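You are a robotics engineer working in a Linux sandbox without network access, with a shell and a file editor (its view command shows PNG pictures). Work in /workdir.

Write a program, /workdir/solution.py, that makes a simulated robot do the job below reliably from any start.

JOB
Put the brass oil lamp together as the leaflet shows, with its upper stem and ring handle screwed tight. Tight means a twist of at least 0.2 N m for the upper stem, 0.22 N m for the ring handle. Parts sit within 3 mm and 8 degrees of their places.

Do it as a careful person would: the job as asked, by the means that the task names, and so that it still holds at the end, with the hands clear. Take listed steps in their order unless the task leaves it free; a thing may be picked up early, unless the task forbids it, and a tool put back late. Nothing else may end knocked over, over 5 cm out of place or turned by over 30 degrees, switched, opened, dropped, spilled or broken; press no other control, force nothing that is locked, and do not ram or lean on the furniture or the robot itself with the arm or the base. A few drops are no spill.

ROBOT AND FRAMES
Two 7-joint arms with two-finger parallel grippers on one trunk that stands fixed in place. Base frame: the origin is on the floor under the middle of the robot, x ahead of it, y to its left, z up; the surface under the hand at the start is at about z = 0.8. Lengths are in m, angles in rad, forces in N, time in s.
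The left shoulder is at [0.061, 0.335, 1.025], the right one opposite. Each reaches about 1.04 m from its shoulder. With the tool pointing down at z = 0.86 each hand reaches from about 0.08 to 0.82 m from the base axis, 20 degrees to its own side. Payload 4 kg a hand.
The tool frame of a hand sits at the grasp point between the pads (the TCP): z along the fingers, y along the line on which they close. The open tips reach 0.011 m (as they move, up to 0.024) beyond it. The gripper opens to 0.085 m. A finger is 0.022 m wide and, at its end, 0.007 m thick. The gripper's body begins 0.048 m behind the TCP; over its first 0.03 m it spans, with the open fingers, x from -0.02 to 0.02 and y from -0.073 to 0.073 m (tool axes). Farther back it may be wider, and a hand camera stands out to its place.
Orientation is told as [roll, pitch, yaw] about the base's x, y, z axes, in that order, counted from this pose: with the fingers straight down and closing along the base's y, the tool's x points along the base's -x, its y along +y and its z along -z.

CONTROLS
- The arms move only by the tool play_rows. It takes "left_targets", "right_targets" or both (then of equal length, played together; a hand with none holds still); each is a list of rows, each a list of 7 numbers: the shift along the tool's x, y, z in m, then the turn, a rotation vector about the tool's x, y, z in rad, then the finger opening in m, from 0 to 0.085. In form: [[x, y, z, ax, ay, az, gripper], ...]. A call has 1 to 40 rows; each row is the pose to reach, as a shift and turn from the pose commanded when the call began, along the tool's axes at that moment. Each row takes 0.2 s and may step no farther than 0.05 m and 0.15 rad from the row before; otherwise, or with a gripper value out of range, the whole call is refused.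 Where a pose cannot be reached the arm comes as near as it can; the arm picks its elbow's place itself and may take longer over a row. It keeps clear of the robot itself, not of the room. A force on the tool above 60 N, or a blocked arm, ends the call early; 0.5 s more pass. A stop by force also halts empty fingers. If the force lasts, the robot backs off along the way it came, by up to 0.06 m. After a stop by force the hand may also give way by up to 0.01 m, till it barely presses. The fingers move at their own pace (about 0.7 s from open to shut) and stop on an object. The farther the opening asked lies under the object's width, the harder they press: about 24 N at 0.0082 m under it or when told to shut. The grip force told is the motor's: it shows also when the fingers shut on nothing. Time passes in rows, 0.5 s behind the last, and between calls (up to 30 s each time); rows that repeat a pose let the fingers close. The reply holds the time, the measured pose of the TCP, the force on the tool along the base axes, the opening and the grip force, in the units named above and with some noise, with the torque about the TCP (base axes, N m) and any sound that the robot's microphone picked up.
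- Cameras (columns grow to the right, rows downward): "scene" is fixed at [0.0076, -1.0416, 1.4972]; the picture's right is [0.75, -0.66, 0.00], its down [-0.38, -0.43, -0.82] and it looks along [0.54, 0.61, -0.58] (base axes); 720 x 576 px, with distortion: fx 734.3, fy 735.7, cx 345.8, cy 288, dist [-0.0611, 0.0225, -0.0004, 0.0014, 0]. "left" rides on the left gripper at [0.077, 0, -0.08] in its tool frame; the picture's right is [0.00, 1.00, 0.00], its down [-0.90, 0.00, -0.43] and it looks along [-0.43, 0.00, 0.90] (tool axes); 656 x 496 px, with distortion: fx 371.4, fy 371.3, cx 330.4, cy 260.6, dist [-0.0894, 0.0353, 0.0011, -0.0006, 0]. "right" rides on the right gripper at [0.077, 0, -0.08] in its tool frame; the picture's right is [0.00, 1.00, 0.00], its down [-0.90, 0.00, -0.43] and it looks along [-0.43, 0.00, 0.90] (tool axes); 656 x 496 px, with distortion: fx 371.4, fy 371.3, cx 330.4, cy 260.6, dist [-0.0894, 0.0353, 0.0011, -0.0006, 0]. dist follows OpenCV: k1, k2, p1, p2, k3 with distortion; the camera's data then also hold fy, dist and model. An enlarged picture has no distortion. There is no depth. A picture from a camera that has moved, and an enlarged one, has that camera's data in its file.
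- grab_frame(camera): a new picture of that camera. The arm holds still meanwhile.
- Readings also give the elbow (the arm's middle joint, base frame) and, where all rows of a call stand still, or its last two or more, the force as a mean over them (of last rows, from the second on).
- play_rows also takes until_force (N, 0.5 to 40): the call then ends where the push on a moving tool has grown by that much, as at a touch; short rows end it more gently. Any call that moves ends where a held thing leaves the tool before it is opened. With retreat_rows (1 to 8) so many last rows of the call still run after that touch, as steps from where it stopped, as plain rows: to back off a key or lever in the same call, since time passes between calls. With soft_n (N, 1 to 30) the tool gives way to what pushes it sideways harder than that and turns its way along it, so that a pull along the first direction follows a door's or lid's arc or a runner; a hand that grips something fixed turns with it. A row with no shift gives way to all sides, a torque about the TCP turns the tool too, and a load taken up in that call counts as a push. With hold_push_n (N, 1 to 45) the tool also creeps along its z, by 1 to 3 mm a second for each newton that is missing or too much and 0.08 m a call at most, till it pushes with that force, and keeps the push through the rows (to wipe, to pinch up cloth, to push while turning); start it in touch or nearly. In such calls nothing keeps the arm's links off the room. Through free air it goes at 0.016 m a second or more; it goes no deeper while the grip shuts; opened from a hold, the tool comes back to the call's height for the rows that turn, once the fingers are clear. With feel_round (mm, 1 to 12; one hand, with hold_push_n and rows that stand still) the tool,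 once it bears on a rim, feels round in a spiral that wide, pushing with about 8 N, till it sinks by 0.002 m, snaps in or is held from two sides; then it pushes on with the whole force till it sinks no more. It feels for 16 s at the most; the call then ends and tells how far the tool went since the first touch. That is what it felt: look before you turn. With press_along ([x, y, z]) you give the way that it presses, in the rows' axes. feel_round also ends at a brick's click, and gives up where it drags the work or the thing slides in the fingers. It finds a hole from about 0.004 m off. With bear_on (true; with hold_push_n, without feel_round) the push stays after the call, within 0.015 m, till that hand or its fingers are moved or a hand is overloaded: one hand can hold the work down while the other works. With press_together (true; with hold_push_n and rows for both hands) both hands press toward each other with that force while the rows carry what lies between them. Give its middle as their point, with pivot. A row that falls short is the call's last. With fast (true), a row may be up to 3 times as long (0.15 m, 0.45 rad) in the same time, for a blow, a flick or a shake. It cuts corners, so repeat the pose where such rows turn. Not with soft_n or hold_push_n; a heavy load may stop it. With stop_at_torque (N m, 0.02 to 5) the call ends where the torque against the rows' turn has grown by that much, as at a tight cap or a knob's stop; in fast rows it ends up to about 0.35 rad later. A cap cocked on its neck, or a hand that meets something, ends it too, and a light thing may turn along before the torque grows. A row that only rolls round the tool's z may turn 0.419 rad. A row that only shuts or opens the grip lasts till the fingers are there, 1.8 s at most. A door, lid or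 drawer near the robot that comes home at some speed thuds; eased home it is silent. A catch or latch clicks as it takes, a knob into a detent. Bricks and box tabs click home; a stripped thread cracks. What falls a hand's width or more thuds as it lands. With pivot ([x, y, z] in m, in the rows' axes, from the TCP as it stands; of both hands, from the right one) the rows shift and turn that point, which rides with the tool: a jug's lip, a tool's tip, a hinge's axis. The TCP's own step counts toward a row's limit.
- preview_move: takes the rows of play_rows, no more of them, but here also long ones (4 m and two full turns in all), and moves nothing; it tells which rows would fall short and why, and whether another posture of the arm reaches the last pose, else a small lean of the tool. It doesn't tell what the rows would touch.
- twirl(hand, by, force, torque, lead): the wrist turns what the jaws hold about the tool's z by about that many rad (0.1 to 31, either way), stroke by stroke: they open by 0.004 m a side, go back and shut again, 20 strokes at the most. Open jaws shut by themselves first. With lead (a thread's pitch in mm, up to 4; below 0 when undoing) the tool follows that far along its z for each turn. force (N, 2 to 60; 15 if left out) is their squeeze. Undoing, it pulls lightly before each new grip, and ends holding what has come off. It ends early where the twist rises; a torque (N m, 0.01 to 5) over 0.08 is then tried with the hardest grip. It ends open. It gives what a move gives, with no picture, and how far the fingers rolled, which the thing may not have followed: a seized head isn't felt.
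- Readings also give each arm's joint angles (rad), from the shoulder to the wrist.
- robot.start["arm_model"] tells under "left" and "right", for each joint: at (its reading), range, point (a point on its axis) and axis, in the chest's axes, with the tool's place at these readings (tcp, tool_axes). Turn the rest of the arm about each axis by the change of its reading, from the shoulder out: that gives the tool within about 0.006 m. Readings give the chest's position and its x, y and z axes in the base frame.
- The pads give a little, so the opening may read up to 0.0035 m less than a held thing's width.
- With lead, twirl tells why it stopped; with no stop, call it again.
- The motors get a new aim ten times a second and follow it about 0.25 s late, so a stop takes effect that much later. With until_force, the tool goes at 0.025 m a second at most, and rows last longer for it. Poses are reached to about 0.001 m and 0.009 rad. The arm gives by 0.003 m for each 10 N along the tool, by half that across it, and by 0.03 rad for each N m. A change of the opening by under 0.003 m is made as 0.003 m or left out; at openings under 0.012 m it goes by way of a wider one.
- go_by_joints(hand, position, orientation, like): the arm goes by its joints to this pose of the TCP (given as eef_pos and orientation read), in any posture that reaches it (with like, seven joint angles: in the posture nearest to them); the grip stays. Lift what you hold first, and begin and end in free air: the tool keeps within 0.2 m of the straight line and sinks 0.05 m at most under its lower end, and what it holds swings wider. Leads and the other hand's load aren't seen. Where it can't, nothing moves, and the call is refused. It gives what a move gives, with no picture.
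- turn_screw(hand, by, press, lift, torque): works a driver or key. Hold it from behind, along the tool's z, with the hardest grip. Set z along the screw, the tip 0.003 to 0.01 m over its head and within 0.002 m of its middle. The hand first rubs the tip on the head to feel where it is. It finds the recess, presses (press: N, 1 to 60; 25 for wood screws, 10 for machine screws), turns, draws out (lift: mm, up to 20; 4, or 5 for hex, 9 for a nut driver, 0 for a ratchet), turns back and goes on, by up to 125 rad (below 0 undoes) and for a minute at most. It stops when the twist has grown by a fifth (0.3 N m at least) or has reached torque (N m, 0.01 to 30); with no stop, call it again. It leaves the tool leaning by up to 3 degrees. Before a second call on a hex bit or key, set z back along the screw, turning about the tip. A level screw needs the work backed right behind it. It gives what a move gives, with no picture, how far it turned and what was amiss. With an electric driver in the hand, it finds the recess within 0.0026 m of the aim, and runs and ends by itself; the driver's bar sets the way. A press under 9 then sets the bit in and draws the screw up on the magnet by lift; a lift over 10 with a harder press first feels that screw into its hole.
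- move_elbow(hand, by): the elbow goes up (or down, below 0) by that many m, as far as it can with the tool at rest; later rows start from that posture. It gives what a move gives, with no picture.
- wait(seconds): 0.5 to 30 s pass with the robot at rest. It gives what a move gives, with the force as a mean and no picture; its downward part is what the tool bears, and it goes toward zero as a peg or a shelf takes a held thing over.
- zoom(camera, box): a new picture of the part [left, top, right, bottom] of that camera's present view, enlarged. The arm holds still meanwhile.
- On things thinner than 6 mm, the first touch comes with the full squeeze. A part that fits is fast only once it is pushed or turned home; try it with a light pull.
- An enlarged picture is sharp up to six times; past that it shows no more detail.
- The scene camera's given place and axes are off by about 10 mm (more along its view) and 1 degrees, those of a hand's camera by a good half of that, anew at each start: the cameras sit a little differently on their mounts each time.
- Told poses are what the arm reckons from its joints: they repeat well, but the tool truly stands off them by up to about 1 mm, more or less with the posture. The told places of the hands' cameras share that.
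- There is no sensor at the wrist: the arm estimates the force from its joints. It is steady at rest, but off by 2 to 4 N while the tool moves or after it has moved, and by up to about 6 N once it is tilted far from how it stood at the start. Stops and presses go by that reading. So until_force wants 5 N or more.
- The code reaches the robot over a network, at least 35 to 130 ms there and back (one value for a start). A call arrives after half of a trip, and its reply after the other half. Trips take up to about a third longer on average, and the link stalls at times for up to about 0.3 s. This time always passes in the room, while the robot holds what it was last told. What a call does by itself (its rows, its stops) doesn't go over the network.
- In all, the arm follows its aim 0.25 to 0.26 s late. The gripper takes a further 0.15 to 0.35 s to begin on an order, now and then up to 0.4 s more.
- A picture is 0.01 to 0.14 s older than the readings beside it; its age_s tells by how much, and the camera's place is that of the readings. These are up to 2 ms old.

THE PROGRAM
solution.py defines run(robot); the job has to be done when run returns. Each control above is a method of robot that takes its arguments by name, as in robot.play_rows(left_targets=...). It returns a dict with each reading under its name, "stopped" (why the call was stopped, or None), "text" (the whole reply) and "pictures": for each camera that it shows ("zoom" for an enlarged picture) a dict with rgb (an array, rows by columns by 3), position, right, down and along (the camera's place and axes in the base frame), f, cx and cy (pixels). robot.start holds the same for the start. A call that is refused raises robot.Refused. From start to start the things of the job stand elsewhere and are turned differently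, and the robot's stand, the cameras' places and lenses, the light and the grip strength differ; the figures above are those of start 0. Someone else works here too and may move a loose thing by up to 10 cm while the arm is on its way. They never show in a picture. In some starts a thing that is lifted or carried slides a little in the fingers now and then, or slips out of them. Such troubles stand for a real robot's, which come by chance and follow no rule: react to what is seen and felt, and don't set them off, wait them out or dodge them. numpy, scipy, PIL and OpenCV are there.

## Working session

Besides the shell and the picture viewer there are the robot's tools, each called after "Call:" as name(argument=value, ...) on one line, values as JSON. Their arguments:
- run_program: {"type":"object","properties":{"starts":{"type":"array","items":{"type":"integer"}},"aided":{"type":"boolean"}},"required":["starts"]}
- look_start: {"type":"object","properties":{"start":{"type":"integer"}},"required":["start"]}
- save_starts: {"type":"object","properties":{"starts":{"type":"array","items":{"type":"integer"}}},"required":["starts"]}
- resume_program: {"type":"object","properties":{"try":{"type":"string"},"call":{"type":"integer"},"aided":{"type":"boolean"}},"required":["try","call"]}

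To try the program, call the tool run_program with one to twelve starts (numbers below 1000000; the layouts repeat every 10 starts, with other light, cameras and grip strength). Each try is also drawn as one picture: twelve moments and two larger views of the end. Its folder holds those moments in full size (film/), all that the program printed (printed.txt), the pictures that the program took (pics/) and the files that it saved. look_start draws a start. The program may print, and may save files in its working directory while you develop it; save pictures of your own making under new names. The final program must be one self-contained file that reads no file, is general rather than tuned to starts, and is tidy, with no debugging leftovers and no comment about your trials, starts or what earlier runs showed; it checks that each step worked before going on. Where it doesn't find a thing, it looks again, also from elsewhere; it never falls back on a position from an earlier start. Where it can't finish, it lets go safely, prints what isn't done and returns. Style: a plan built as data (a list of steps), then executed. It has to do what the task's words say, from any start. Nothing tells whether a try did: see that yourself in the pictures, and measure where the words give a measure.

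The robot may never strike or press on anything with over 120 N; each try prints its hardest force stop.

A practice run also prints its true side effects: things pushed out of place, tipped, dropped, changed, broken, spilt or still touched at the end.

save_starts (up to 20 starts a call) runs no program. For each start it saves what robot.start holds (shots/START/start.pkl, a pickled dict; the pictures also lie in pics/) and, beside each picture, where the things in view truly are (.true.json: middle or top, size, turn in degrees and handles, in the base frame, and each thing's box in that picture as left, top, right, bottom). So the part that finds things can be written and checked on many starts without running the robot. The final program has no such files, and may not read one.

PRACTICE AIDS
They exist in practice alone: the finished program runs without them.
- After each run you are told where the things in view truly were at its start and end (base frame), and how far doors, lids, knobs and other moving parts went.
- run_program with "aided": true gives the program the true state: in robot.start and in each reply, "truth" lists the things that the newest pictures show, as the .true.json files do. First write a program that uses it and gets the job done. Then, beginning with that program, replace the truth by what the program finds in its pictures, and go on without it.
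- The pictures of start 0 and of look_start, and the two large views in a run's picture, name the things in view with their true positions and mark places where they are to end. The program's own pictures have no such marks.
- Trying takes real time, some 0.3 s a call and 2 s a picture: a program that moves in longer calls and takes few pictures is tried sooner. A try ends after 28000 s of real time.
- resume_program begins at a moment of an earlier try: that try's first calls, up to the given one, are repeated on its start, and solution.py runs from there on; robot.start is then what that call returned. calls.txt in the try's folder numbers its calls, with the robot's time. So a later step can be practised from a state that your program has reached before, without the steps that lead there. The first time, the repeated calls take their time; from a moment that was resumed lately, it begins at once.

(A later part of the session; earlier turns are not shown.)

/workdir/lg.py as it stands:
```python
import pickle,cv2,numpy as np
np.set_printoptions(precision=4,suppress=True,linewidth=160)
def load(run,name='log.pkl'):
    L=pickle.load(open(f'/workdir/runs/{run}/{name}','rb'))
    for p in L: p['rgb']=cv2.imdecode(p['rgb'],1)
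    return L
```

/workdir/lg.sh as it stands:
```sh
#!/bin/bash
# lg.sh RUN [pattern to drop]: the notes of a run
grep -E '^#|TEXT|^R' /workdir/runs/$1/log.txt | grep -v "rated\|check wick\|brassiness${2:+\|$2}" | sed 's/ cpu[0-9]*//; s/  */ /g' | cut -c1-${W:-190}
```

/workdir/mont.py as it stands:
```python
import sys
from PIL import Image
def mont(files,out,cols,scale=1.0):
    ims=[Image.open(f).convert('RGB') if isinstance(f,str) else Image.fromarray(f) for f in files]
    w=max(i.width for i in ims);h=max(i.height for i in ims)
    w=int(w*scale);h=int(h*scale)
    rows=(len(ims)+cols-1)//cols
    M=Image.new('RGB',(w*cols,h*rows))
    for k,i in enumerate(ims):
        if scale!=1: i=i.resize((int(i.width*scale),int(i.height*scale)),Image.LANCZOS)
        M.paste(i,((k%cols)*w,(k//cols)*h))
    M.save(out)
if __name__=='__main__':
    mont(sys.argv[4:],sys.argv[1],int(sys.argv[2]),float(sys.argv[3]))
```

```bash
cd /workdir && cat src/c_parts.py src/e_fit.py
```

```text
# ---------------------------------------------------------------- the lamp's parts, in mm, each standing upright

@dataclass(eq=False)
class Kind:
    """A sort of part.

    grips: (width, heading of the closing line in degrees, lowest and highest place that the pads touch).
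    turns: how many turns about its axis look alike, 0 for a round part.
    brass: the heights between which it always shows brass.
    rough_grips: further grips, good enough to shift it but not to mount it.
    """
    name: str
    shape: Shape
    grips: list
    turns: int = 0
    flips: bool = False
    count: int = 1
    brass: tuple = (0, 200)
    rough_grips: tuple = ()

    @property
    def height(self):
        return self.shape.high[2]


def font_lofts():
    lofts = [lathe([(4.3, 0), (14.7, 0), (24.4, 6), (27.5, 15.6), (26.5, 24), (25.1, 40), (21.8, 40), (21.8, 6),
                    (7, 6), (7, 34), (4.3, 34)])]
    for quarter in spin(np.arange(4) * np.pi / 2):
        lofts += [apply(quarter, loft) for loft in (
            tube((24, 0, 14.9), (42.5, 0, 13.2), 4.7), tube((42.5, 0, 13.2), (55.5, 0, 21), 4.7),
            lathe([(0, 21), (5.7, 21), (9, 25.2), (9, 40), (5.2, 40), (5.2, 29), (0, 29)], 20,
                  pose(p=CUP_RADIUS * EX)))]
    return lofts


def bar_lofts():
    lofts = [lathe([(4.3, 0), (10, 0), (10, 14.2), (4.3, 14.2)])]
    for x in (SLOT_RADIUS / MM, -SLOT_RADIUS / MM):
        lofts += [prism(oblong(21.9, 2.8, np.sign(x) * 30.9), 3, 9.2),
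                  prism(oblong(5.3, 12.2, x), 0.6, 16, pocket=(oblong(2.35, 8.4, x), 3))]
    return lofts


def ring_lofts():
    around = np.arange(16) * np.pi / 8
    return [lathe([(4.4, 0), (10.9, 0), (10.9, 11.8), (5.9, 18), (0, 18), (0, 10), (4.4, 10)], 24),
            lathe(np.c_[16 + 3.25 * np.cos(around), 3.25 * np.sin(around)], 32, pose(rot(EX * np.pi / 2), UP * 34.9 * MM))]


def shade_lofts():
    half = [(7.6, 12.1), (23.8, 28.3), (26.7, 49.9), (19.9, 65.5)]
    on_edge = pose(np.array([[0.0, 0, 1], [1, 0, 0], [0, 1, 0]]))
    return [prism(half + [(0, 72.5)] + [(-y, z) for y, z in half[::-1]], -0.95, 0.95, on_edge),
            prism(oblong(7.5, 6.05, 0, 6.05), -1.95, 1.95, on_edge)]


CUP_RADIUS, SLOT_RADIUS = 58 * MM, 58 * MM

FOOT = Kind("lamp foot", Shape(lathe(
    [(0, 0), (64.6, 0), (64.8, 3.8), (64.1, 6.2), (52, 13.1), (23, 20), (15.7, 23.7), (16.1, 26.1), (16.3, 27.7),
     (3.6, 27.7), (3.6, 171), (3, 172), (0, 172)], 48)), [(7.8, 0, 125, 145)])
BALUSTER = Kind("baluster", Shape(lathe(
    [(4.4, 0), (13.8, 0), (14, 3.9), (8.9, 7), (14.4, 14), (14.8, 17.6), (8.9, 31), (12.8, 33.8), (13, 38),
     (4.4, 38)])), [(32.5, 0, 13, 19)])
PAN = Kind("drip pan", Shape(lathe(
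    [(4.4, 0), (30, 0), (53.7, 7.6), (54.1, 8.3), (52.8, 8.1), (30, 2), (12.1, 2), (12.1, 15.8), (4.4, 15.8)], 48)),
    [(24.2, 0, 7, 16)])
BEAD = Kind("brass bead", Shape(lathe([(4.4, 0), (9, 0), (13.2, 5), (13.2, 13), (9, 18), (4.4, 18)])),
            [(27, 0, 6, 12)], flips=True)
FONT = Kind("oil font", Shape(*font_lofts()), [(55.4, 45, 15, 24)], turns=4)
WICK = Kind("wick holder", Shape(lathe(
    [(0, 0), (2.7, 0), (4.55, 2), (4.55, 12), (7.75, 12), (7.75, 25.6), (3.3, 28.3), (3.3, 34), (2, 36.5), (0, 36.5)], 24)),
    [(15.8, 0, 13, 25)], count=4, brass=(0, 28))
LID = Kind("font lid", Shape(lathe([(4.4, 0), (25.8, 0), (26, 2.8), (20.2, 7.7), (10, 10), (10, 20), (4.4, 20)])),
           [(20, 0, 12, 20)])
STEM = Kind("upper stem", Shape(lathe(
    [(4, 0), (12.9, 0), (12.9, 16.1), (6.8, 20), (10.5, 27.7), (6.8, 34.2), (11.9, 37), (11.9, 40), (3.75, 40),
     (3.75, 75), (3, 76), (0, 76), (0, 12), (4, 12)], 24)), [(26.2, 0, 7, 16), (7.6, 0, 48, 62)])
BAR = Kind("shade bar", Shape(*bar_lofts()), [(20, 90, 3, 13)], turns=2)
COLLAR = Kind("fluted collar", Shape(
    lathe([(4.8, 1.6), (9.4, 1.6), (14.4, 4.8), (14.4, 11.2), (13.7, 12), (4.8, 12)], 32, flutes=(8, 0.128)),
    lathe([(4.4, 1), (5.4, 0), (8.9, 0), (8.9, 1.6), (4.4, 1.6)])), [(27, 22.5, 5.5, 11.5), (29, 0, 5.5, 11.5)], turns=8)
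RING = Kind("ring handle", Shape(*ring_lofts()), [(22, 90, 3, 11), (22, 0, 2, 10), (6.4, 90, 46, 53)], turns=2,
            rough_grips=((38.5, 0, 34, 36),))
SHADE = Kind("lamp shade", Shape(*shade_lofts()), [(2, 0, 50, 62)], turns=2, count=2, brass=(13, 74))
KINDS = (FOOT, FONT, PAN, BAR, SHADE, LID, STEM, RING, BALUSTER, BEAD, COLLAR, WICK)


@dataclass(eq=False)
class Thing:
    """One part: its pose, the part that bears it once it is mounted, and whether it has gone astray."""
    kind: Kind
    T: np.ndarray
    host: "Thing" = None
    lost: bool = False

    @property
    def body(self):
        return self.kind.shape, self.T

    @property
    def middle(self):
        return apply(self.T, self.kind.shape.middle)

    @property
    def corners(self):
        return apply(self.T, self.kind.shape.vertices)


# ---------------------------------------------------------------- the gripper, in its tool frame

CAMERA = pose(rot(rotvec(np.array([[0, -0.9026, -0.4305], [1, 0, 0], [0, -0.4305, 0.9026]]))), (0.077, 0.0, -0.081))
WIDE_OPEN = 0.085


def fingertip(gap):
    """How far beyond the TCP the fingers reach."""
    return np.sqrt(0.05706 ** 2 - (0.0375 - (WIDE_OPEN - gap) / 2) ** 2) - 0.032


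def gripper_boxes(gap):
    """Lower and upper corners of boxes that hold the half of the hand at positive y."""
    tip, y = fingertip(gap) / MM, gap / 2 / MM
    boxes = [((-11, y, tip - 38), (11, y + 7.5, tip)),
             ((-8, y, tip - 38), (8, y + 13.5, tip - 12)),
             ((-14, y + 1, tip - 58), (14, y + 32, tip - 36)),
             ((-20, min(y + 1, 7 + y / 3), -48), (20, y + 22, tip - 42)),
             ((-21, -75, -82), (21, 75, -47)),
             ((-54, -30, -122), (0, 30, -78)),
             ((0, -25, -120), (97, 25, -77)),
             ((0, -50, -165), (93, 50, -130)),
             ((-46, -46, -330), (46, 46, -82))]
    return np.moveaxis(np.array(boxes, np.float32), 1, 0) * MM


@functools.cache
def finger_shape(gap_mm, boxes=3):
    """The fingers, or with more of the boxes the whole hand."""
    low, high = gripper_boxes(gap_mm * MM)[:, :boxes] / MM
    return Shape(*[prism(oblong((b[0] - a[0]) / 2 + 1.5, (b[1] - a[1]) / 2 + 0.7, 0, side * (a[1] + b[1]) / 2), a[2], b[2] + 1.5)
                   for a, b in zip(low, high) for side in (1, -1)])


def fingers_in(view):
    """The fingers that stand in a hand camera's own picture."""
    return [(finger_shape(round(view.gap / MM)), view.tool)]


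def hand_room(tools, gap, points, most=30 * MM):
    """For each tool pose, how far the hand stays from the nearest of these points; below zero if it is inside."""
    low, high = gripper_boxes(gap)
    room = np.full(len(tools), most)
    points = points.astype(np.float32)
    for first in range(0, len(tools), 40):
        T = tools[first:first + 40].astype(np.float32)
        local = (points - T[:, None, :3, 3]) @ T[:, :3, :3]
        local[..., 1] = np.abs(local[..., 1])
        k, n = np.nonzero(((local > low.min(0) - most) & (local < high.max(0) + most)).all(-1))
        out = np.maximum(low - local[k, n, None], local[k, n, None] - high)
        distance = np.sqrt((np.maximum(out, 0) ** 2).sum(-1)) + np.minimum(out.max(-1), 0)
        np.minimum.at(room, first + k, distance.min(-1, initial=most))
    return room


@functools.lru_cache(64)
def hand_corners(gap):
    """Corners and edge middles of the hand's boxes."""
    low, high = gripper_boxes(gap)
    mix = np.array(list(itertools.product((0, 1), (0, 1), (0, 0.5, 1))))
    half = (low[:, None] + (high - low)[:, None] * mix).reshape(-1, 3)
    return np.concatenate([half, half * (1, -1, 1)])

# ---------------------------------------------------------------- fitting shapes to pictures

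def first_hit(view, uv, bodies):
    """The depth at which the rays through these pixels first meet a (shape, pose) of the list."""
    depth = np.full(len(uv), np.inf)
    if not len(uv):
        return depth
    rays, low, high = view.rays(uv), uv.min(0), uv.max(0)
    for shape, T in bodies:
        C = inv(view.T) @ T
        x = apply(C, shape.middle)
        if x[2] > 2 * shape.radius:
            centre, reach = (view.K @ x)[:2] / x[2], 1.6 * view.K[0, 0] * shape.radius / (x[2] - shape.radius)
            if (centre + reach < low).any() or (centre - reach > high).any():
                continue
        normals = shape.normals @ C[:3, :3].T
        offset = (normals * apply(C, shape.faces[:, 0])).sum(1)
        faces = apply(C, shape.faces[offset < 0].reshape(-1, 3)).reshape(-1, 4, 3)
        normals, offset = normals[offset < 0], offset[offset < 0]
        walls = np.cross(faces, np.roll(faces, -1, 1)).astype(np.float32)
        flat = rays.astype(np.float32)
        within = flat @ walls[:, 0].T <= 0
        for k in (1, 2, 3):
            within &= flat @ walls[:, k].T <= 0
        ray, face = np.nonzero(within)
        np.minimum.at(depth, ray, offset[face] / np.minimum((rays[ray] * normals[face]).sum(1), -1e-9))
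    return depth


def visible_edges(view, shape, T, others, most=260):
    """Points on the outline and sharp edges of a shape that a view shows.

    Gives their places, outward directions in the picture, the lengths they stand for and
    whether each lies on the outline against the background.
    """
    sight = unit(shape.edge_at - apply(inv(T), view.eye))
    facing = (shape.edge_normals * sight[:, None]).sum(2)
    contour = facing[:, 0] * facing[:, 1] < 0
    k = np.nonzero(contour | (shape.edge_sharp & (facing.max(1) < 0)))[0]
    k = k[view.inside(view.project(apply(T, shape.edge_at[k]))[0], 4)]
    share = max(1.0, len(k) / (2 * most))
    k = k[(np.arange(int(len(k) / share)) * share).astype(int)]
    at = apply(T, shape.edge_at[k])
    across = np.cross(shape.edge_along[k], sight[k])
    length = shape.edge_length[k] * np.linalg.norm(across, axis=1) * share
    across = unit(across) * np.where((across * shape.edge_normals[k].sum(1)).sum(1) < 0, -1, 1)[:, None]
    uv, depth = view.project(at)
    tangent = unit(view.project(at + MM * shape.edge_along[k] @ T[:3, :3].T)[0] - uv)
    normal = tangent[:, ::-1] * (1, -1)
    normal *= np.where((normal * (view.project(at + MM * across @ T[:3, :3].T)[0] - uv)).sum(1) < 0, -1, 1)[:, None]
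    pixel = (view.K[0, 0] / depth)[:, None]
    own = first_hit(view, uv + normal * pixel * 0.15 * MM, [(shape, T)])
    keep = own > depth - 0.8 * MM
    outline = contour[k] & np.isinf(own)
    if others and keep.any():
        beside = np.concatenate([(uv + normal * pixel * side * MM)[keep] for side in (-0.7, 0.7)])
        keep[keep] = first_hit(view, beside, others).reshape(2, -1).min(0) > depth[keep] - 1 * MM
    return at[keep], normal[keep], length[keep], outline[keep]


def find_edges(view, at, normal, outline, reach):
    """How far along its normal (m) the picture shows each edge point, and how clearly."""
    uv, depth = view.project(at)
    pixel = view.K[0, 0] / depth
    step = np.maximum(reach * pixel / 12, 0.5)
    index = np.arange(-16, 17)
    line = uv[:, None] + normal[:, None] * (step[:, None] * index)[..., None]
    aside = (normal[:, ::-1] * (1, -1) * np.clip(0.3 * MM * pixel, 0.7, 2.5)[:, None])[:, None]
    profile = sum(cv2.remap(view.layers, (line + side * aside).astype(np.float32), None, cv2.INTER_LINEAR,
                            borderMode=cv2.BORDER_REPLICATE) for side in (-1, 0, 1)) / 3
    wide = (step < 0.8)[:, None, None]
    slope = np.where(wide, profile[:, 6:-2] - profile[:, 2:-6], profile[:, 5:-3] - profile[:, 3:-5])
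    contrast = np.sqrt((slope[..., :3] ** 2) @ np.float32([1, 3, 3]))
    total = np.cumsum(profile[..., 3], 1) - profile[..., 3] / 2
    drop = (2 * total[:, 4:-4] - total[:, :-8] - total[:, 8:]) / 4
    strength = contrast / (contrast + 0.35) * np.where(outline[:, None], 0.45 + 0.9 * np.maximum(drop, -0.3), 0.6)
    offset = index[4:-4] * (step / pixel)[:, None]
    best = (strength * np.exp(-0.5 * (offset / reach) ** 2))[:, 1:-1].argmax(1) + 1
    rows = np.arange(len(at))
    for _ in range(2):
        best = np.clip(best + contrast[rows[:, None], best[:, None] + (-1, 0, 1)].argmax(1) - 1, 1, 23)
    a, b, c = (contrast[rows, best + d] for d in (-1, 0, 1))
    fine = np.clip((a - c) / np.minimum(2 * (a - 2 * b + c), -1e-6), -0.5, 0.5)
    return offset[rows, best] + fine * step / pixel, strength[rows, best]


@dataclass
class Guess:
    """Where a shape is thought to be, and how far that may be off along and about the axes of a frame.

    swell: by how much the true outline may be fuller or leaner than the shape's.
    A fit moves it, and notes for each view how long its visible edges are and how much of them the picture bears out.
    """
    shape: Shape
    T: np.ndarray
    slack: tuple
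    frame: np.ndarray = None
    swell: float = 0.0
    shown: np.ndarray = None
    borne: np.ndarray = None

    @property
    def support(self):
        return self.borne.sum() / max(self.shown.sum(), 1e-9)

    @property
    def clear(self):
        """Whether the pictures together, or one of them alone, bear the guess out."""
        return (self.borne.sum() > 0.4 * self.shown.sum() + 2 * MM) or (self.borne > 0.45 * self.shown + 5 * MM).any()


def fit(guesses, views, others=(), reaches=(4, 2.5, 1.5, 0.8), drifts=0.0, together=0.0):
    """Moves the guesses till their edges lie on those in the views; gives how far they have slid as one.

    drifts tells how far each camera may be off, together how far that slide may be; a guess with a frame keeps out of it.
    """
    frames = [pose(p=apply(guess.T, guess.shape.middle)) if guess.frame is None else guess.frame for guess in guesses]
    starts = [guess.T for guess in guesses]
    drifts = np.r_[np.repeat(np.broadcast_to(drifts, len(views)), 3), together, together, 0]
    prior = np.maximum(np.r_[np.ravel([(*guess.slack, guess.swell) for guess in guesses]), drifts], 1e-6) ** -2
    state = np.zeros(len(prior))
    own, offsets = state[:7 * len(guesses)].reshape(-1, 7), state[7 * len(guesses):].reshape(-1, 3)
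    for reach in reaches:
        found = [np.empty((0, 5 + len(state)))]
        for (n, guess), (k, view) in itertools.product(enumerate(guesses), enumerate(views)):
            about = [*others, *((other.shape, other.T) for other in guesses if other is not guess)]
            about = [(shape, shifted(T, offsets[k])) for shape, T in about] + fingers_in(view)
            at, normal, length, outline = visible_edges(view, guess.shape, shifted(guess.T, offsets[k]), about)
            if len(at) >= 3:
                uv, depth = view.project(at)
                push = np.c_[normal, -(normal * view.rays(uv)[:, :2]).sum(1)] @ view.T[:3, :3].T
                local, J = push @ frames[n][:3, :3], np.zeros((len(at), len(state)))
                J[:, 7 * n:7 * n + 7] = np.c_[local, np.cross(apply(inv(frames[n]), at) - own[n, :3], local), outline]
                J[:, own.size + 3 * k:own.size + 3 * k + 3], J[:, -3:] = push, push * (guess.frame is None)
                found.append(np.c_[(*find_edges(view, at, normal, outline, reach * MM), length * np.where(outline, 1.0, 0.6),
                                    depth / view.K[0, 0], np.full(len(at), n * len(views) + k), J)])
        (gap, strength, length, size, pair), J = np.concatenate(found)[:, :5].T, np.concatenate(found)[:, 5:]
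        sharp, move = np.maximum(0.15 * MM, 0.45 * size), np.zeros(len(state))
        for tolerance in (0.6, 0.4, 0.25, 0.2, 0.2):
            scale = np.maximum(sharp, tolerance * reach * MM)
            w = np.maximum(strength, 0) * length / (3 * MM) / (scale ** 2 + (gap - J @ move) ** 2) ** 2 * scale ** 2
            move = np.linalg.solve(J.T @ (J * w[:, None]) + np.diag(prior), J.T @ (w * gap) - prior * state)
        offsets += move[own.size:].reshape(-1, 3)
        close = np.exp(-0.5 * ((gap - J @ move) / (2 * sharp)) ** 2) * ramp(strength, 0.05, 0.25)
        shown, borne = (np.bincount(pair.astype(int), length * share, len(guesses) * len(views)).reshape(len(guesses), -1)
                        for share in (1.0, close))
        for n, (guess, step) in enumerate(zip(guesses, move[:own.size].reshape(-1, 7))):
            own[n, :6] = np.r_[own[n, :3] + step[:3], rotvec(rot(step[3:6]) @ rot(own[n, 3:6]))]
            change = frames[n] @ pose(rot(own[n, 3:6]), own[n, :3]) @ inv(frames[n])
            guess.T = shifted(change @ starts[n], offsets[-1] * (guess.frame is None))
            guess.shown, guess.borne = shown[n], borne[n]
    return offsets[-1]
```

```bash
cd /workdir && for s in 60 61 64 69; do echo == $s; grep -h "wring\|screw\|steady" runs/048_start$s/log.txt | awk '{$3="";print}' | cut -c1-130; done
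```

```text
== 60
# 723  screw right 0.21 [ 0.26 0.65 -0.45 1.01 0.27 1.54 -0.11]
# 733  steady (1.00 [ 0.09 -1. 0. ] 0.04)
# 744  wring 3.14 0.25 False 2.54 twist -0.09 [554.14 -80.66] 5.60 4.69 25.70 5.4
# 749  wring 3.14 0.25 True 0.09 twist 0.02 [554.14 -80.66] 4.20 4.68 25.70 4.6
# 752  wring 3.14 0.25 False 2.71 twist 0.13 [554.44 -80.06] 4.40 4.14 25.70 4.4
# 757  wring 3.14 0.25 True 1.15 twist 0.02 [554.44 -80.06] 3.90 3.91 25.70 3.8
# 762  wring 3.14 0.25 False 3.14 twist -0.12 [554.64 -80.46] 4.50 3.28 25.70 5.0
# 765  wring 3.14 0.25 True 1.55 twist -0.02 [554.64 -80.46] 3.70 2.98 25.70 3.8
# 770  wring 3.14 0.25 True 3.10 twist 0.00 [554.54 -80.36] 2.90 2.36 25.70 3.9
# 775  wring 3.14 0.25 False 3.13 twist 0.07 [553.99 -79.71] 3.00 1.74 25.70 4.5
# 780  wring 3.14 0.25 False 3.14 twist 0.12 [553.94 -79.56] 2.40 1.11 25.70 21.0
# 785  wring 3.14 0.25 False 3.14 twist 0.09 [553.79 -79.31] 1.70 0.49 25.70 5.6
# 790  wring 3.14 0.25 True 2.21 twist 0.05 [553.79 -79.31] -0.20 0.05 25.70 18.8
# 793  wring 0.60 0.25 True 0.05 twist -0.08 [553.79 -79.31] 0.20 0.04 25.70 21.4
# 796  wring 0.60 0.42 False 0.60 twist 0.00 [553.79 -79.31] 0.10 -0.08 26.70 21.8
# 799  wring 0.60 0.25 True 0.28 twist -0.05 [553.79 -79.31] 0.20 -0.14 25.70 21.3
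# 963  screw right 0.58 [ 0.32 0.66 -0.42 0.7 0.26 1.82 -1.12]
# 972  SETBACK screw the ring handle the ring handle is not where it was
# 972  screw right 0.34 [ 0.32 0.66 -0.42 0.7 0.26 1.82 -0.82]
# 983  wring 3.14 0.27 False 3.14 twist -0.12 [553.94 -80.36] 5.76 5.33 6.80 5.9
# 988  wring 3.14 0.27 False 3.14 twist 0.10 [554.19 -80.46] 4.36 4.71 6.80 8.0
# 993  wring 3.14 0.27 False 3.14 twist 0.14 [554.34 -80.61] 3.86 4.08 6.80 7.1
# 998  wring 3.14 0.27 False 3.14 twist 0.12 [554.44 -80.46] 3.66 3.46 6.80 4.6
# 1003  wring 3.14 0.27 True 0.48 twist -0.03 [554.44 -80.46] 3.36 3.36 6.50 5.7
# 1006  wring 3.14 0.27 False 3.14 twist 0.01 [554.29 -80.56] 2.86 2.74 6.80 5.2
# 1011  wring 3.14 0.27 False 3.14 twist 0.03 [554.34 -80.46] 2.86 2.11 6.80 5.1
# 1016  wring 3.14 0.27 False 3.14 twist 0.19 [554.39 -80.56] 1.76 1.49 6.80 3.3
# 1021  wring 3.14 0.27 True 2.70 twist 0.15 [554.14 -80.56] 0.76 0.95 7.70 7.8
# 1024  wring 0.60 0.27 True 0.07 twist 0.05 [554.14 -80.56] 0.66 0.94 6.80 21.9
# 1027  wring 0.60 0.38 True 0.07 twist 0.07 [554.14 -80.56] 0.66 0.92 6.80 21.6
== 61
# 471  screw right 0.33 [ 0.37 0.79 -0.39 0.73 0.27 1.66 -0.11]
# 481  steady (0.95 [ 0.28 -0.94 -0.17] 0.04)
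# 492  wring 3.14 0.25 False 2.54 twist -0.03 [587.36 -36.63] 5.37 4.97 25.60 18.2
# 497  wring 3.14 0.25 False 2.94 twist 0.02 [587.46 -36.73] 4.17 4.38 25.60 18.9
# 502  wring 3.14 0.25 False 3.13 twist 0.02 [587.56 -36.63] 4.67 3.76 25.60 18.9
# 507  wring 3.14 0.25 False 3.14 twist 0.05 [587.46 -36.78] 3.57 3.14 25.60 18.3
# 512  wring 3.14 0.25 False 3.14 twist 0.02 [587.36 -36.73] 2.77 2.51 25.60 18.6
# 517  wring 3.14 0.25 False 3.14 twist -0.02 [587.41 -36.68] 1.37 1.89 25.60 18.3
# 522  wring 3.14 0.25 False 3.14 twist 0.00 [587.41 -36.68] 1.57 1.26 25.60 18.5
# 527  wring 3.14 0.25 False 3.14 twist 0.04 [587.41 -36.73] 0.47 0.64 25.60 18.6
# 532  wring 3.14 0.25 True 0.93 twist -0.14 [587.41 -36.73] -0.43 0.45 25.60 19.2
# 535  wring 0.60 0.25 True 0.04 twist -0.12 [587.41 -36.73] -0.43 0.45 25.60 32.9
# 538  wring 0.60 0.42 True 0.21 twist -0.03 [587.41 -36.73] -0.33 0.40 25.60 32.9
# 646  screw right 1.35 [ 0.32 0.66 -0.39 0.85 0.23 1.67 0.17]
# 656  wring 3.14 0.27 False 2.86 twist 0.03 [587.11 -36.63] 3.86 3.89 6.50 31.2
# 661  wring 3.14 0.27 False 3.13 twist -0.02 [587.31 -36.73] 3.86 3.27 6.70 30.8
# 666  wring 3.14 0.27 False 3.13 twist -0.11 [587.26 -36.88] 2.76 2.65 6.50 30.4
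# 671  wring 3.14 0.27 False 3.13 twist 0.03 [587.46 -36.88] 1.96 2.03 6.50 31.2
# 676  wring 3.14 0.27 True 0.36 twist -0.03 [587.46 -36.88] 1.86 1.95 6.50 30.8
# 679  wring 3.14 0.27 False 2.79 twist 0.05 [587.56 -36.88] 1.26 1.40 6.50 30.5
# 684  wring 3.14 0.27 False 3.12 twist 0.02 [587.41 -36.68] 1.16 0.78 6.50 31.0
# 689  wring 3.14 0.27 True 2.55 twist -0.01 [587.06 -36.73] 0.36 0.27 6.50 30.5
# 692  wring 0.60 0.27 False 0.60 twist 0.03 [587.06 -36.73] 0.36 0.15 6.50 32.6
# 697  wring 3.14 0.27 True 0.78 twist 0.00 [587.06 -36.73] 0.26 -0.00 6.50 30.5
# 700  wring 0.60 0.27 False 0.60 twist 0.02 [587.06 -36.73] 0.16 -0.12 6.50 32.5
# 705  wring 3.14 0.27 True 1.90 twist -0.02 [587.06 -36.73] -0.74 -0.50 6.50 30.5
# 708  wring 0.60 0.27 True 0.28 twist -0.09 [587.06 -36.73] -0.84 -0.56 6.50 32.9
# 711  wring 0.60 0.38 True 0.18 twist -0.01 [587.06 -36.73] -0.94 -0.59 6.70 32.7
== 64
# 508  screw right 0.28 [ 0.28 0.78 -0.39 0.75 0.27 1.65 -0.01]
# 518  steady (1.00 [ 0.26 -0.97 -0. ] 0.04)
# 529  wring 3.14 0.25 False 2.62 twist 0.02 [608.75 -89.22] 4.92 4.60 25.60 16.7
# 534  wring 3.14 0.25 True 1.43 twist 0.05 [608.75 -89.22] 3.62 4.31 25.20 18.7
# 539  wring 3.14 0.25 False 3.13 twist -0.10 [608.95 -89.12] 2.62 3.69 25.20 18.4
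# 544  wring 3.14 0.25 False 3.14 twist 0.01 [608.9 -89.07] 3.32 3.06 25.60 18.2
# 549  wring 3.14 0.25 True 2.55 twist -0.01 [608.9 -89.22] 2.22 2.56 25.60 18.2
# 552  wring 3.14 0.25 True 1.99 twist -0.03 [608.9 -89.22] 1.92 2.16 25.60 17.8
# 557  wring 3.14 0.25 True 1.95 twist -0.02 [608.9 -89.22] 1.12 1.77 25.20 18.4
# 562  wring 3.14 0.25 False 3.13 twist 0.01 [608.75 -89.22] 0.42 1.15 25.60 18.5
# 567  wring 3.14 0.25 False 3.14 twist -0.16 [608.85 -89.12] 0.42 0.53 25.60 18.0
# 572  wring 3.14 0.25 True 2.21 twist -0.03 [608.85 -89.12] 0.02 0.09 25.60 17.9
# 575  wring 0.60 0.25 True 0.17 twist -0.11 [608.85 -89.12] 0.12 0.05 25.60 23.9
# 578  wring 0.60 0.42 True 0.39 twist -0.07 [608.85 -89.12] 0.12 -0.02 25.20 23.4
# 707  screw right 1.30 [ 0.42 0.88 -0.35 0.39 0.28 1.88 1.02]
# 717  SETBACK screw the ring handle the fingers have lost the part that they turn
# 719  screw right 1.22 [ 0.42 0.89 -0.35 0.38 0.28 1.89 1.02]
# 728  wring 3.14 0.27 False 3.13 twist 0.05 [610.85 -90.07] 4.40 4.28 6.80 22.3
# 733  wring 3.14 0.27 True 0.42 twist -0.02 [610.85 -90.07] 3.80 4.19 6.50 22.2
# 736  wring 3.14 0.27 False 3.14 twist 0.02 [610.75 -89.77] 3.30 3.57 6.80 22.5
# 741  wring 3.14 0.27 False 3.12 twist -0.01 [610.6 -89.82] 2.70 2.95 6.80 22.8
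# 746  wring 3.14 0.27 False 3.14 twist 0.11 [610.55 -89.97] 2.40 2.32 6.80 23.0
# 751  wring 3.14 0.27 False 3.11 twist 0.04 [610.5 -89.92] 0.80 1.71 6.80 22.0
# 756  wring 3.14 0.27 True 1.64 twist -0.01 [610.5 -89.92] 1.50 1.38 6.50 22.5
# 759  wring 0.60 0.27 True 0.13 twist 0.00 [610.5 -89.92] 1.60 1.35 6.50 23.9
# 762  wring 0.60 0.38 False 0.60 twist 0.03 [610.5 -89.92] 1.50 1.24 6.80 24.2
# 765  wring 0.60 0.27 True 0.49 twist -0.03 [610.5 -89.92] 1.60 1.14 6.80 23.3
== 69
# 484  screw left 0.17 [ 0.29 0.68 -0.43 0.95 0.27 1.56 -0.38]
# 498  steady (1.03 [ 0.16 0.99 -0. ] 0.04)
# 511  wring 3.14 0.25 False 2.97 twist -0.09 [561.38 68.76] 4.70 4.21 26.80 19.3
# 516  wring 3.14 0.25 True 0.31 twist 0.00 [561.38 68.76] 4.60 4.15 26.40 18.1
# 521  wring 3.14 0.25 False 3.13 twist -0.03 [561.33 68.71] 4.20 3.53 25.30 14.6
# 524  wring 3.14 0.25 False 3.09 twist 0.03 [561.68 68.51] 4.00 2.91 25.50 19.0
# 529  wring 3.14 0.25 False 2.41 twist -0.01 [561.48 68.56] 2.00 2.43 25.30 19.0
# 534  wring 3.14 0.25 False 3.06 twist 0.05 [561.63 68.71] 1.70 1.82 25.30 19.5
# 539  wring 3.14 0.25 True 1.07 twist 0.01 [561.63 68.71] 1.60 1.61 25.50 18.9
# 544  wring 3.14 0.25 False 3.14 twist -0.04 [561.28 68.51] 0.80 0.99 25.30 18.9
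# 547  wring 3.14 0.25 False 3.01 twist -0.04 [561.48 68.31] 0.60 0.39 25.50 19.6
# 552  wring 3.14 0.25 True 0.44 twist -0.03 [561.48 68.31] 0.10 0.30 25.50 19.3
# 555  wring 0.60 0.25 False 0.60 twist 0.02 [561.48 68.31] 0.10 0.18 25.50 40.0
# 560  wring 3.14 0.25 True 1.15 twist -0.04 [561.48 68.31] -0.10 -0.05 25.50 19.6
# 563  wring 0.60 0.25 True 0.23 twist -0.03 [561.48 68.31] -0.10 -0.09 25.30 40.1
# 566  wring 0.60 0.42 True 0.22 twist -0.08 [561.48 68.31] -0.10 -0.14 25.30 39.6
# 796  screw left 0.58 [ 0.35 0.7 -0.4 0.62 0.27 1.85 -1.64]
# 810  wring 3.14 0.27 False 3.14 twist 0.05 [561.43 69.16] 4.56 5.33 6.80 37.2
# 815  wring 3.14 0.27 True 0.66 twist -0.03 [561.43 69.16] 5.16 5.20 6.80 19.1
# 818  wring 3.14 0.27 False 3.14 twist 0.04 [561.53 69.06] 4.66 4.58 6.80 36.9
# 823  wring 3.14 0.27 False 3.14 twist -0.07 [561.28 69.06] 4.06 3.95 6.80 36.9
# 828  wring 3.14 0.27 False 3.14 twist -0.03 [561.48 69.01] 3.36 3.33 6.80 37.8
# 833  wring 3.14 0.27 False 3.14 twist -0.11 [561.53 69.11] 3.16 2.70 6.80 37.5
# 838  wring 3.14 0.27 False 3.14 twist -0.04 [561.48 69.06] 2.66 2.08 6.80 37.0
# 843  wring 3.14 0.27 True 2.89 twist 0.10 [561.53 68.96] 1.56 1.51 6.80 37.4
# 848  wring 3.14 0.27 True 2.94 twist -0.05 [561.43 69.06] 1.06 0.92 6.80 37.5
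# 851  wring 0.60 0.27 True 0.13 twist -0.09 [561.43 69.06] 1.26 0.89 6.40 40.1
# 854  wring 0.60 0.38 True 0.31 twist -0.03 [561.43 69.06] 1.26 0.83 6.80 39.6
```

```bash
cd /workdir; cat tmp/ed.py; cat build.sh; cat dev.py | head -60
```

```text
def sub(path, a, b):
    path = "/workdir/src/" + path + ".py"
    s = open(path).read()
    assert s.count(a) == 1, (path, s.count(a), a)
    open(path, "w").write(s.replace(a, b))
def cut(path, first, upto, new):
    """replace from the text `first` up to (not including) `upto` (None = the end)"""
    path = "/workdir/src/" + path + ".py"
    s = open(path).read()
    assert s.count(first) == 1, (path, s.count(first), first)
    i = s.index(first); j = len(s) if upto is None else s.index(upto, i + 1)
    open(path, "w").write(s[:i] + new + s[j:])
#!/bin/bash
# usage: build.sh            the final program
#        build.sh dev        the same with logging
#        build.sh exp.py     with logging and another run()
#        build.sh RUN CALL   with logging, going on from the saved state of that call
cd /workdir
if [ -z "$1" ]; then cat src/[a-w]_*.py | grep -v '# dev$' > solution.py
elif [ "$1" = dev ]; then cat src/[a-w]_*.py src/x_dev.py > solution.py
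elif [ -n "$2" ]; then f=$(ls /workdir/runs/$1/state_$(printf %04d $2)_*.pkl | tail -1); cat src/[a-w]_*.py src/x_dev.py > solution.py
  printf 'def run(robot):\n    robot = Recorder(robot)\n    bench, arms = restore("%s", robot)\n    %s\n    carry_out(bench, arms)\n' $f "${3:-pass}" >> solution.py
else cat src/[a-w]_*.py src/x_dev.py "$@" > solution.py; fi
python3 -m py_compile solution.py && wc -l solution.py
"""dev helpers: loads src modules into one namespace"""
import glob,os,sys,pickle,time,json
sys.path.insert(0,'/workdir')
for _f in sorted(glob.glob('/workdir/src/[a-x]_*.py')):
    exec(compile(open(_f).read(),_f,'exec'),globals())
def keep(v,*a,**k): return v
VERBOSE=True
def note(*w):
    if VERBOSE: print(*map(_fmt,w))
from mont import mont
from lg import load
def overlay(v,bodies,others=(),crop=None,up=1,gamma=0.75,flip=False,col=None):
    im=(255*(v.rgb/255.)**gamma).astype(np.uint8)
    if up!=1: im=cv2.resize(im,None,fx=up,fy=up,interpolation=cv2.INTER_CUBIC)
    allp=[]
    for i,(s,T) in enumerate(bodies):
        at,n,l,o=visible_edges(v,s,T,[*others,*[b for j,b in enumerate(bodies) if j!=i],*fingers_in(v)],most=3000)
        uv=(v.project(at)[0]+.5)*up-.5; allp.append(uv)
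        for p,k,nn in zip(uv,o,n):
            t=np.array([nn[1],-nn[0]])*1.5
            cv2.line(im,tuple(((p-t)*16).astype(int).tolist()),tuple(((p+t)*16).astype(int).tolist()),col or ((255,0,255) if k else (0,255,255)),1,cv2.LINE_AA,4)
    if crop is not None and len(np.concatenate(allp)):
        P=np.concatenate(allp);a=np.maximum(P.min(0)-crop,0).astype(int);b=(P.max(0)+crop).astype(int);im=im[a[1]:b[1],a[0]:b[0]]
    return np.ascontiguousarray(im[::-1,::-1] if flip else im)
def views(run,name='views.pkl'):
    out=[];f=open(f'/workdir/runs/{run}/{name}','rb')
    while True:
        try: tag,d,more=pickle.load(f)
        except EOFError: return out
        v=View.__new__(View);v.__dict__.update(d);v.rgb=cv2.imdecode(d['rgb'],1);v._layers=None;v.tag=tag;v.more=more;out.append(v)
KIND={k.name:k for k in KINDS}
def truth(start):
    d={}
    for c in ('scene','left','right'):
        for t in json.load(open(f'/workdir/shots/{start%10}/pics/000_{c}.true.json'))['things']: d[(t['name'],tuple(t['centre']))]=t
    return [t for t in d.values() if t['name'] in KIND]
def truth_thing(t):
    k=KIND[t['name']];R=rot(UP*t['yaw']*DEG)
    return Thing(k,pose(R,np.array(t['centre'])-R@k.shape.middle))
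def state(run,name):
    f=sorted(glob.glob(f'/workdir/runs/{run}/state_*_{name}.pkl'))[0]
    return restore(f,None)
def survey_views(run):
    b,arms=state(run,'survey')[:2]
    for a in arms.values(): a.gain=np.ones(3,np.float32)
    V=[arms[v.hand].correct(v) for v in views(run) if v.tag=='survey']
    for a in arms.values(): balance(a,V[::2],b.table)
    return b,arms,[arms[v.hand].correct(v) for v in V]
SURVEYS=['011_start10','011_start11','011_start12','011_start13','010_start4','010_start5','011_start16','011_start17','012_start18','012_start19']
def start_of(run): return int(run.split('start')[1])
CLOSE=['013_start2%d'%i for i in range(5)]+['014_start2%d'%i for i in range(5,10)]
```

```bash
cd /workdir && ./lg.sh 048_start63 | head -60 | cut -c1-220; grep -n "slipped\|left the tool\|thud" runs/048_start6*/log.txt | cut -c1-260
```

```text
# 74 sites 17 (lamp foot oil font drip pan shade bar lamp shade lamp shade font lid upper stem ring handle baluster brass bead fluted collar wick holder wick holder wick holder wick holder)
# 145 CHECKPOINT survey
# 145 spot [559.76 -40. 800.4 ] [673.98 -19.68 799.47] (-0.00 0.45)
# 145 plan lamp foot 24 1 right 0.28 w8 | tilt 35 az 50 camz 0.57 open 26 c 0.12 | tilt 35 az 60 camz 0.57 open 26 c 0.13
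# 152 pick lamp foot right [0.91] [389.] [ 0.25 -1.48 0.02] 0.00
# 155 gripped 8.00 7.80 36.5
# 163 slid [ 1.08 -2.86 0. ]
# 163 check lamp foot [0.8 0.9] [659. 380.] [ 0.03 -0.07 0.02] [ 0. -0. 0.]
# 163 CHECKPOINT s0
# 163 plan baluster 24 1 left 1.10 w32 | tilt 50 az -114 camz 0.77 open 50 c 0.46 | tilt 50 az -105 camz 0.77 open 50 c 0.48
# 170 pick baluster left [0.81] [199.] [ 0.72 -0.16 -0.01] -0.00
# 173 gripped 32.60 32.50 36.8
# 180 poor sight [0.21 0.16] [0.37 0.61]
# 180 sight baluster [0.4 0.25] [-2.45 -0.05 -0.93] [ 0.17 16.78 0.1 ] lamp [0.36 0.62] [213. 57.] [ 0.14 1.11 -0.1 ] 0.00
 TEXT heard: thud
# 183 slid [-2.68 1.33 0. ]
# 183 check lamp foot [0.92 0.89] [277. 256.] [-0.16 0.08 0.37] [ 0. 0. -0.]
# 183 check baluster [0.06 0.08] [179. 181.] [ 1.41 -0.78 -0.93] [-0.37 -0.87 0.12]
 TEXT heard: thud, thud, thud, thud
# 195 slid [-0.06 -0.04 0. ]
# 195 check lamp foot [0.87 0.86 0.85] [321. 320. 368.] [ 0. -0.02 0.3 ] [-0. -0. 0.]
# 195 check baluster [0.06 0.11 0.06] [200. 206. 197.] [-0.09 0.23 -0.53] [ 0.11 -0.06 0.13]
# 195 SETBACK mount the baluster not in its seat: baluster
# 195 CHECKPOINT trouble
# 237 sites 4 (font lid baluster wick holder)
# 260 sites 2 (baluster)
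# 272 sites 2 (baluster)
# 287 sites 2 (baluster)
# 300 SETBACK mount the baluster the baluster is not to be seen
# 300 CHECKPOINT trouble
# 341 sites 3 (baluster wick holder)
# 364 sites 2 (baluster)
# 383 sites 2 (baluster)
# 400 sites 2 (baluster)
# 417 SETBACK mount the baluster the baluster is not to be seen
# 417 CHECKPOINT trouble
# 457 sites 3 (baluster wick holder)
# 479 sites 2 (baluster)
# 499 sites 2 (baluster)
# 519 sites 2 (baluster)
# 536 SETBACK mount the baluster the baluster is not to be seen
# 536 CHECKPOINT trouble
# 576 sites 3 (baluster wick holder)
# 598 sites 2 (baluster)
# 616 sites 2 (baluster)
# 633 sites 2 (baluster)
# 645 SETBACK mount the baluster the baluster is not to be seen
# 645 CHECKPOINT trouble
# 685 sites 3 (baluster wick holder)
# 708 sites 2 (baluster)
# 729 sites 2 (baluster)
# 746 sites 2 (baluster)
# 759 SETBACK mount the baluster the baluster is not to be seen
# 759 CHECKPOINT trouble
# 801 sites 3 (baluster wick holder)
# 824 sites 2 (baluster)
# 844 sites 2 (baluster)
# 863 sites 2 (baluster)
# 876 SETBACK mount the baluster the baluster is not to be seen
# 876 CHECKPOINT trouble
runs/048_start60/log.txt:1177:864 t1603 play_rows r n5 [  8.2    0.23 -33.37   0.     0.     0.     0.  ]  -> [ 568.  -331.9  871.5] F [-1.5 -1.7 -0.7] M [ 0.38 -0.15  0.05] gap 0.0/17 stopped in row 4 (right hand): the held thing left the tool; the commanded 
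runs/048_start60/log.txt:1178:# 864 cpu123 SETBACK mount the ring handle the ring handle slipped out of the fingers
runs/048_start63/log.txt:211:181 t288 play_rows l n10 [-245.19  122.91  -75.63   -6.77   -0.53    5.73    0.  ]  -> [582.2 100.9 959.4] F [ 0.8 -0.7 -0.4] M [-0.4   0.12 -0.23] gap 0.0/30 stopped in row 4 (left hand): the held thing left the tool; the commande
runs/048_start63/log.txt:212:    TEXT heard: thud
runs/048_start63/log.txt:219:    TEXT heard: thud, thud, thud, thud
runs/048_start66/log.txt:543:401 t668 play_rows r n5 [  4.87   0.17 -34.33   0.     0.     0.     0.  ]  -> [ 789.3 -294.   879.3] F [2.4 0.  0.6] M [ 0.15  0.3  -0.07] gap 0.0/22 stopped in row 5 (right hand): the held thing left the tool; the commanded pose 
runs/048_start66/log.txt:544:# 401 cpu91 SETBACK mount the upper stem the upper stem slipped out of the fingers
runs/048_start66/log.txt:624:468 t802 play_rows r n5 [  8.08   6.87 -33.21   0.     0.     0.     0.  ]  -> [ 842.5 -189.2  854.7] F [2.2 0.4 0.8] M [-0.05  0.26 -0.07] gap 0.0/25 stopped in row 3 (right hand): the held thing left the tool; the commanded pose 
runs/048_start66/log.txt:625:# 468 cpu100 SETBACK mount the upper stem the upper stem slipped out of the fingers
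runs/048_start66/log.txt:945:    TEXT heard: thud | stops so far: 1, the hardest at 88 N
runs/048_start66/log.txt:949:    TEXT heard: thud | stops so far: 1, the hardest at 88 N
runs/048_start66/log.txt:952:    TEXT heard: thud, thud, thud | stops so far: 1, the hardest at 88 N
runs/048_start67/log.txt:941:    TEXT heard: thud, thud, thud, thud
runs/048_start68/log.txt:588:    TEXT heard: thud, thud, thud, thud
runs/048_start69/log.txt:283:232 t380 play_rows l n5 [ 14.45   0.06 -31.42   0.     0.     0.     0.  ]  -> [520.5 196.2 879.5] F [ 0.1 -0.3  0.2] M [-0.28 -0.04  0.13] gap 0.0/32 stopped in row 5 (left hand): the held thing left the tool; the commanded pose i
runs/048_start69/log.txt:284:# 232 cpu49 SETBACK mount the brass bead the brass bead slipped out of the fingers
runs/048_start69/log.txt:911:665 t1140 play_rows r n5 [-15.14  -0.21 -30.49   0.     0.     0.     0.  ]  -> [ 644.8 -261.   879.5] F [ 2.8 -0.4 -0.4] M [ 0.18  0.3  -0.09] gap 0.0/32 stopped in row 5 (right hand): the held thing left the tool; the commanded p
runs/048_start69/log.txt:912:# 665 cpu135 SETBACK mount the ring handle the ring handle slipped out of the fingers
```

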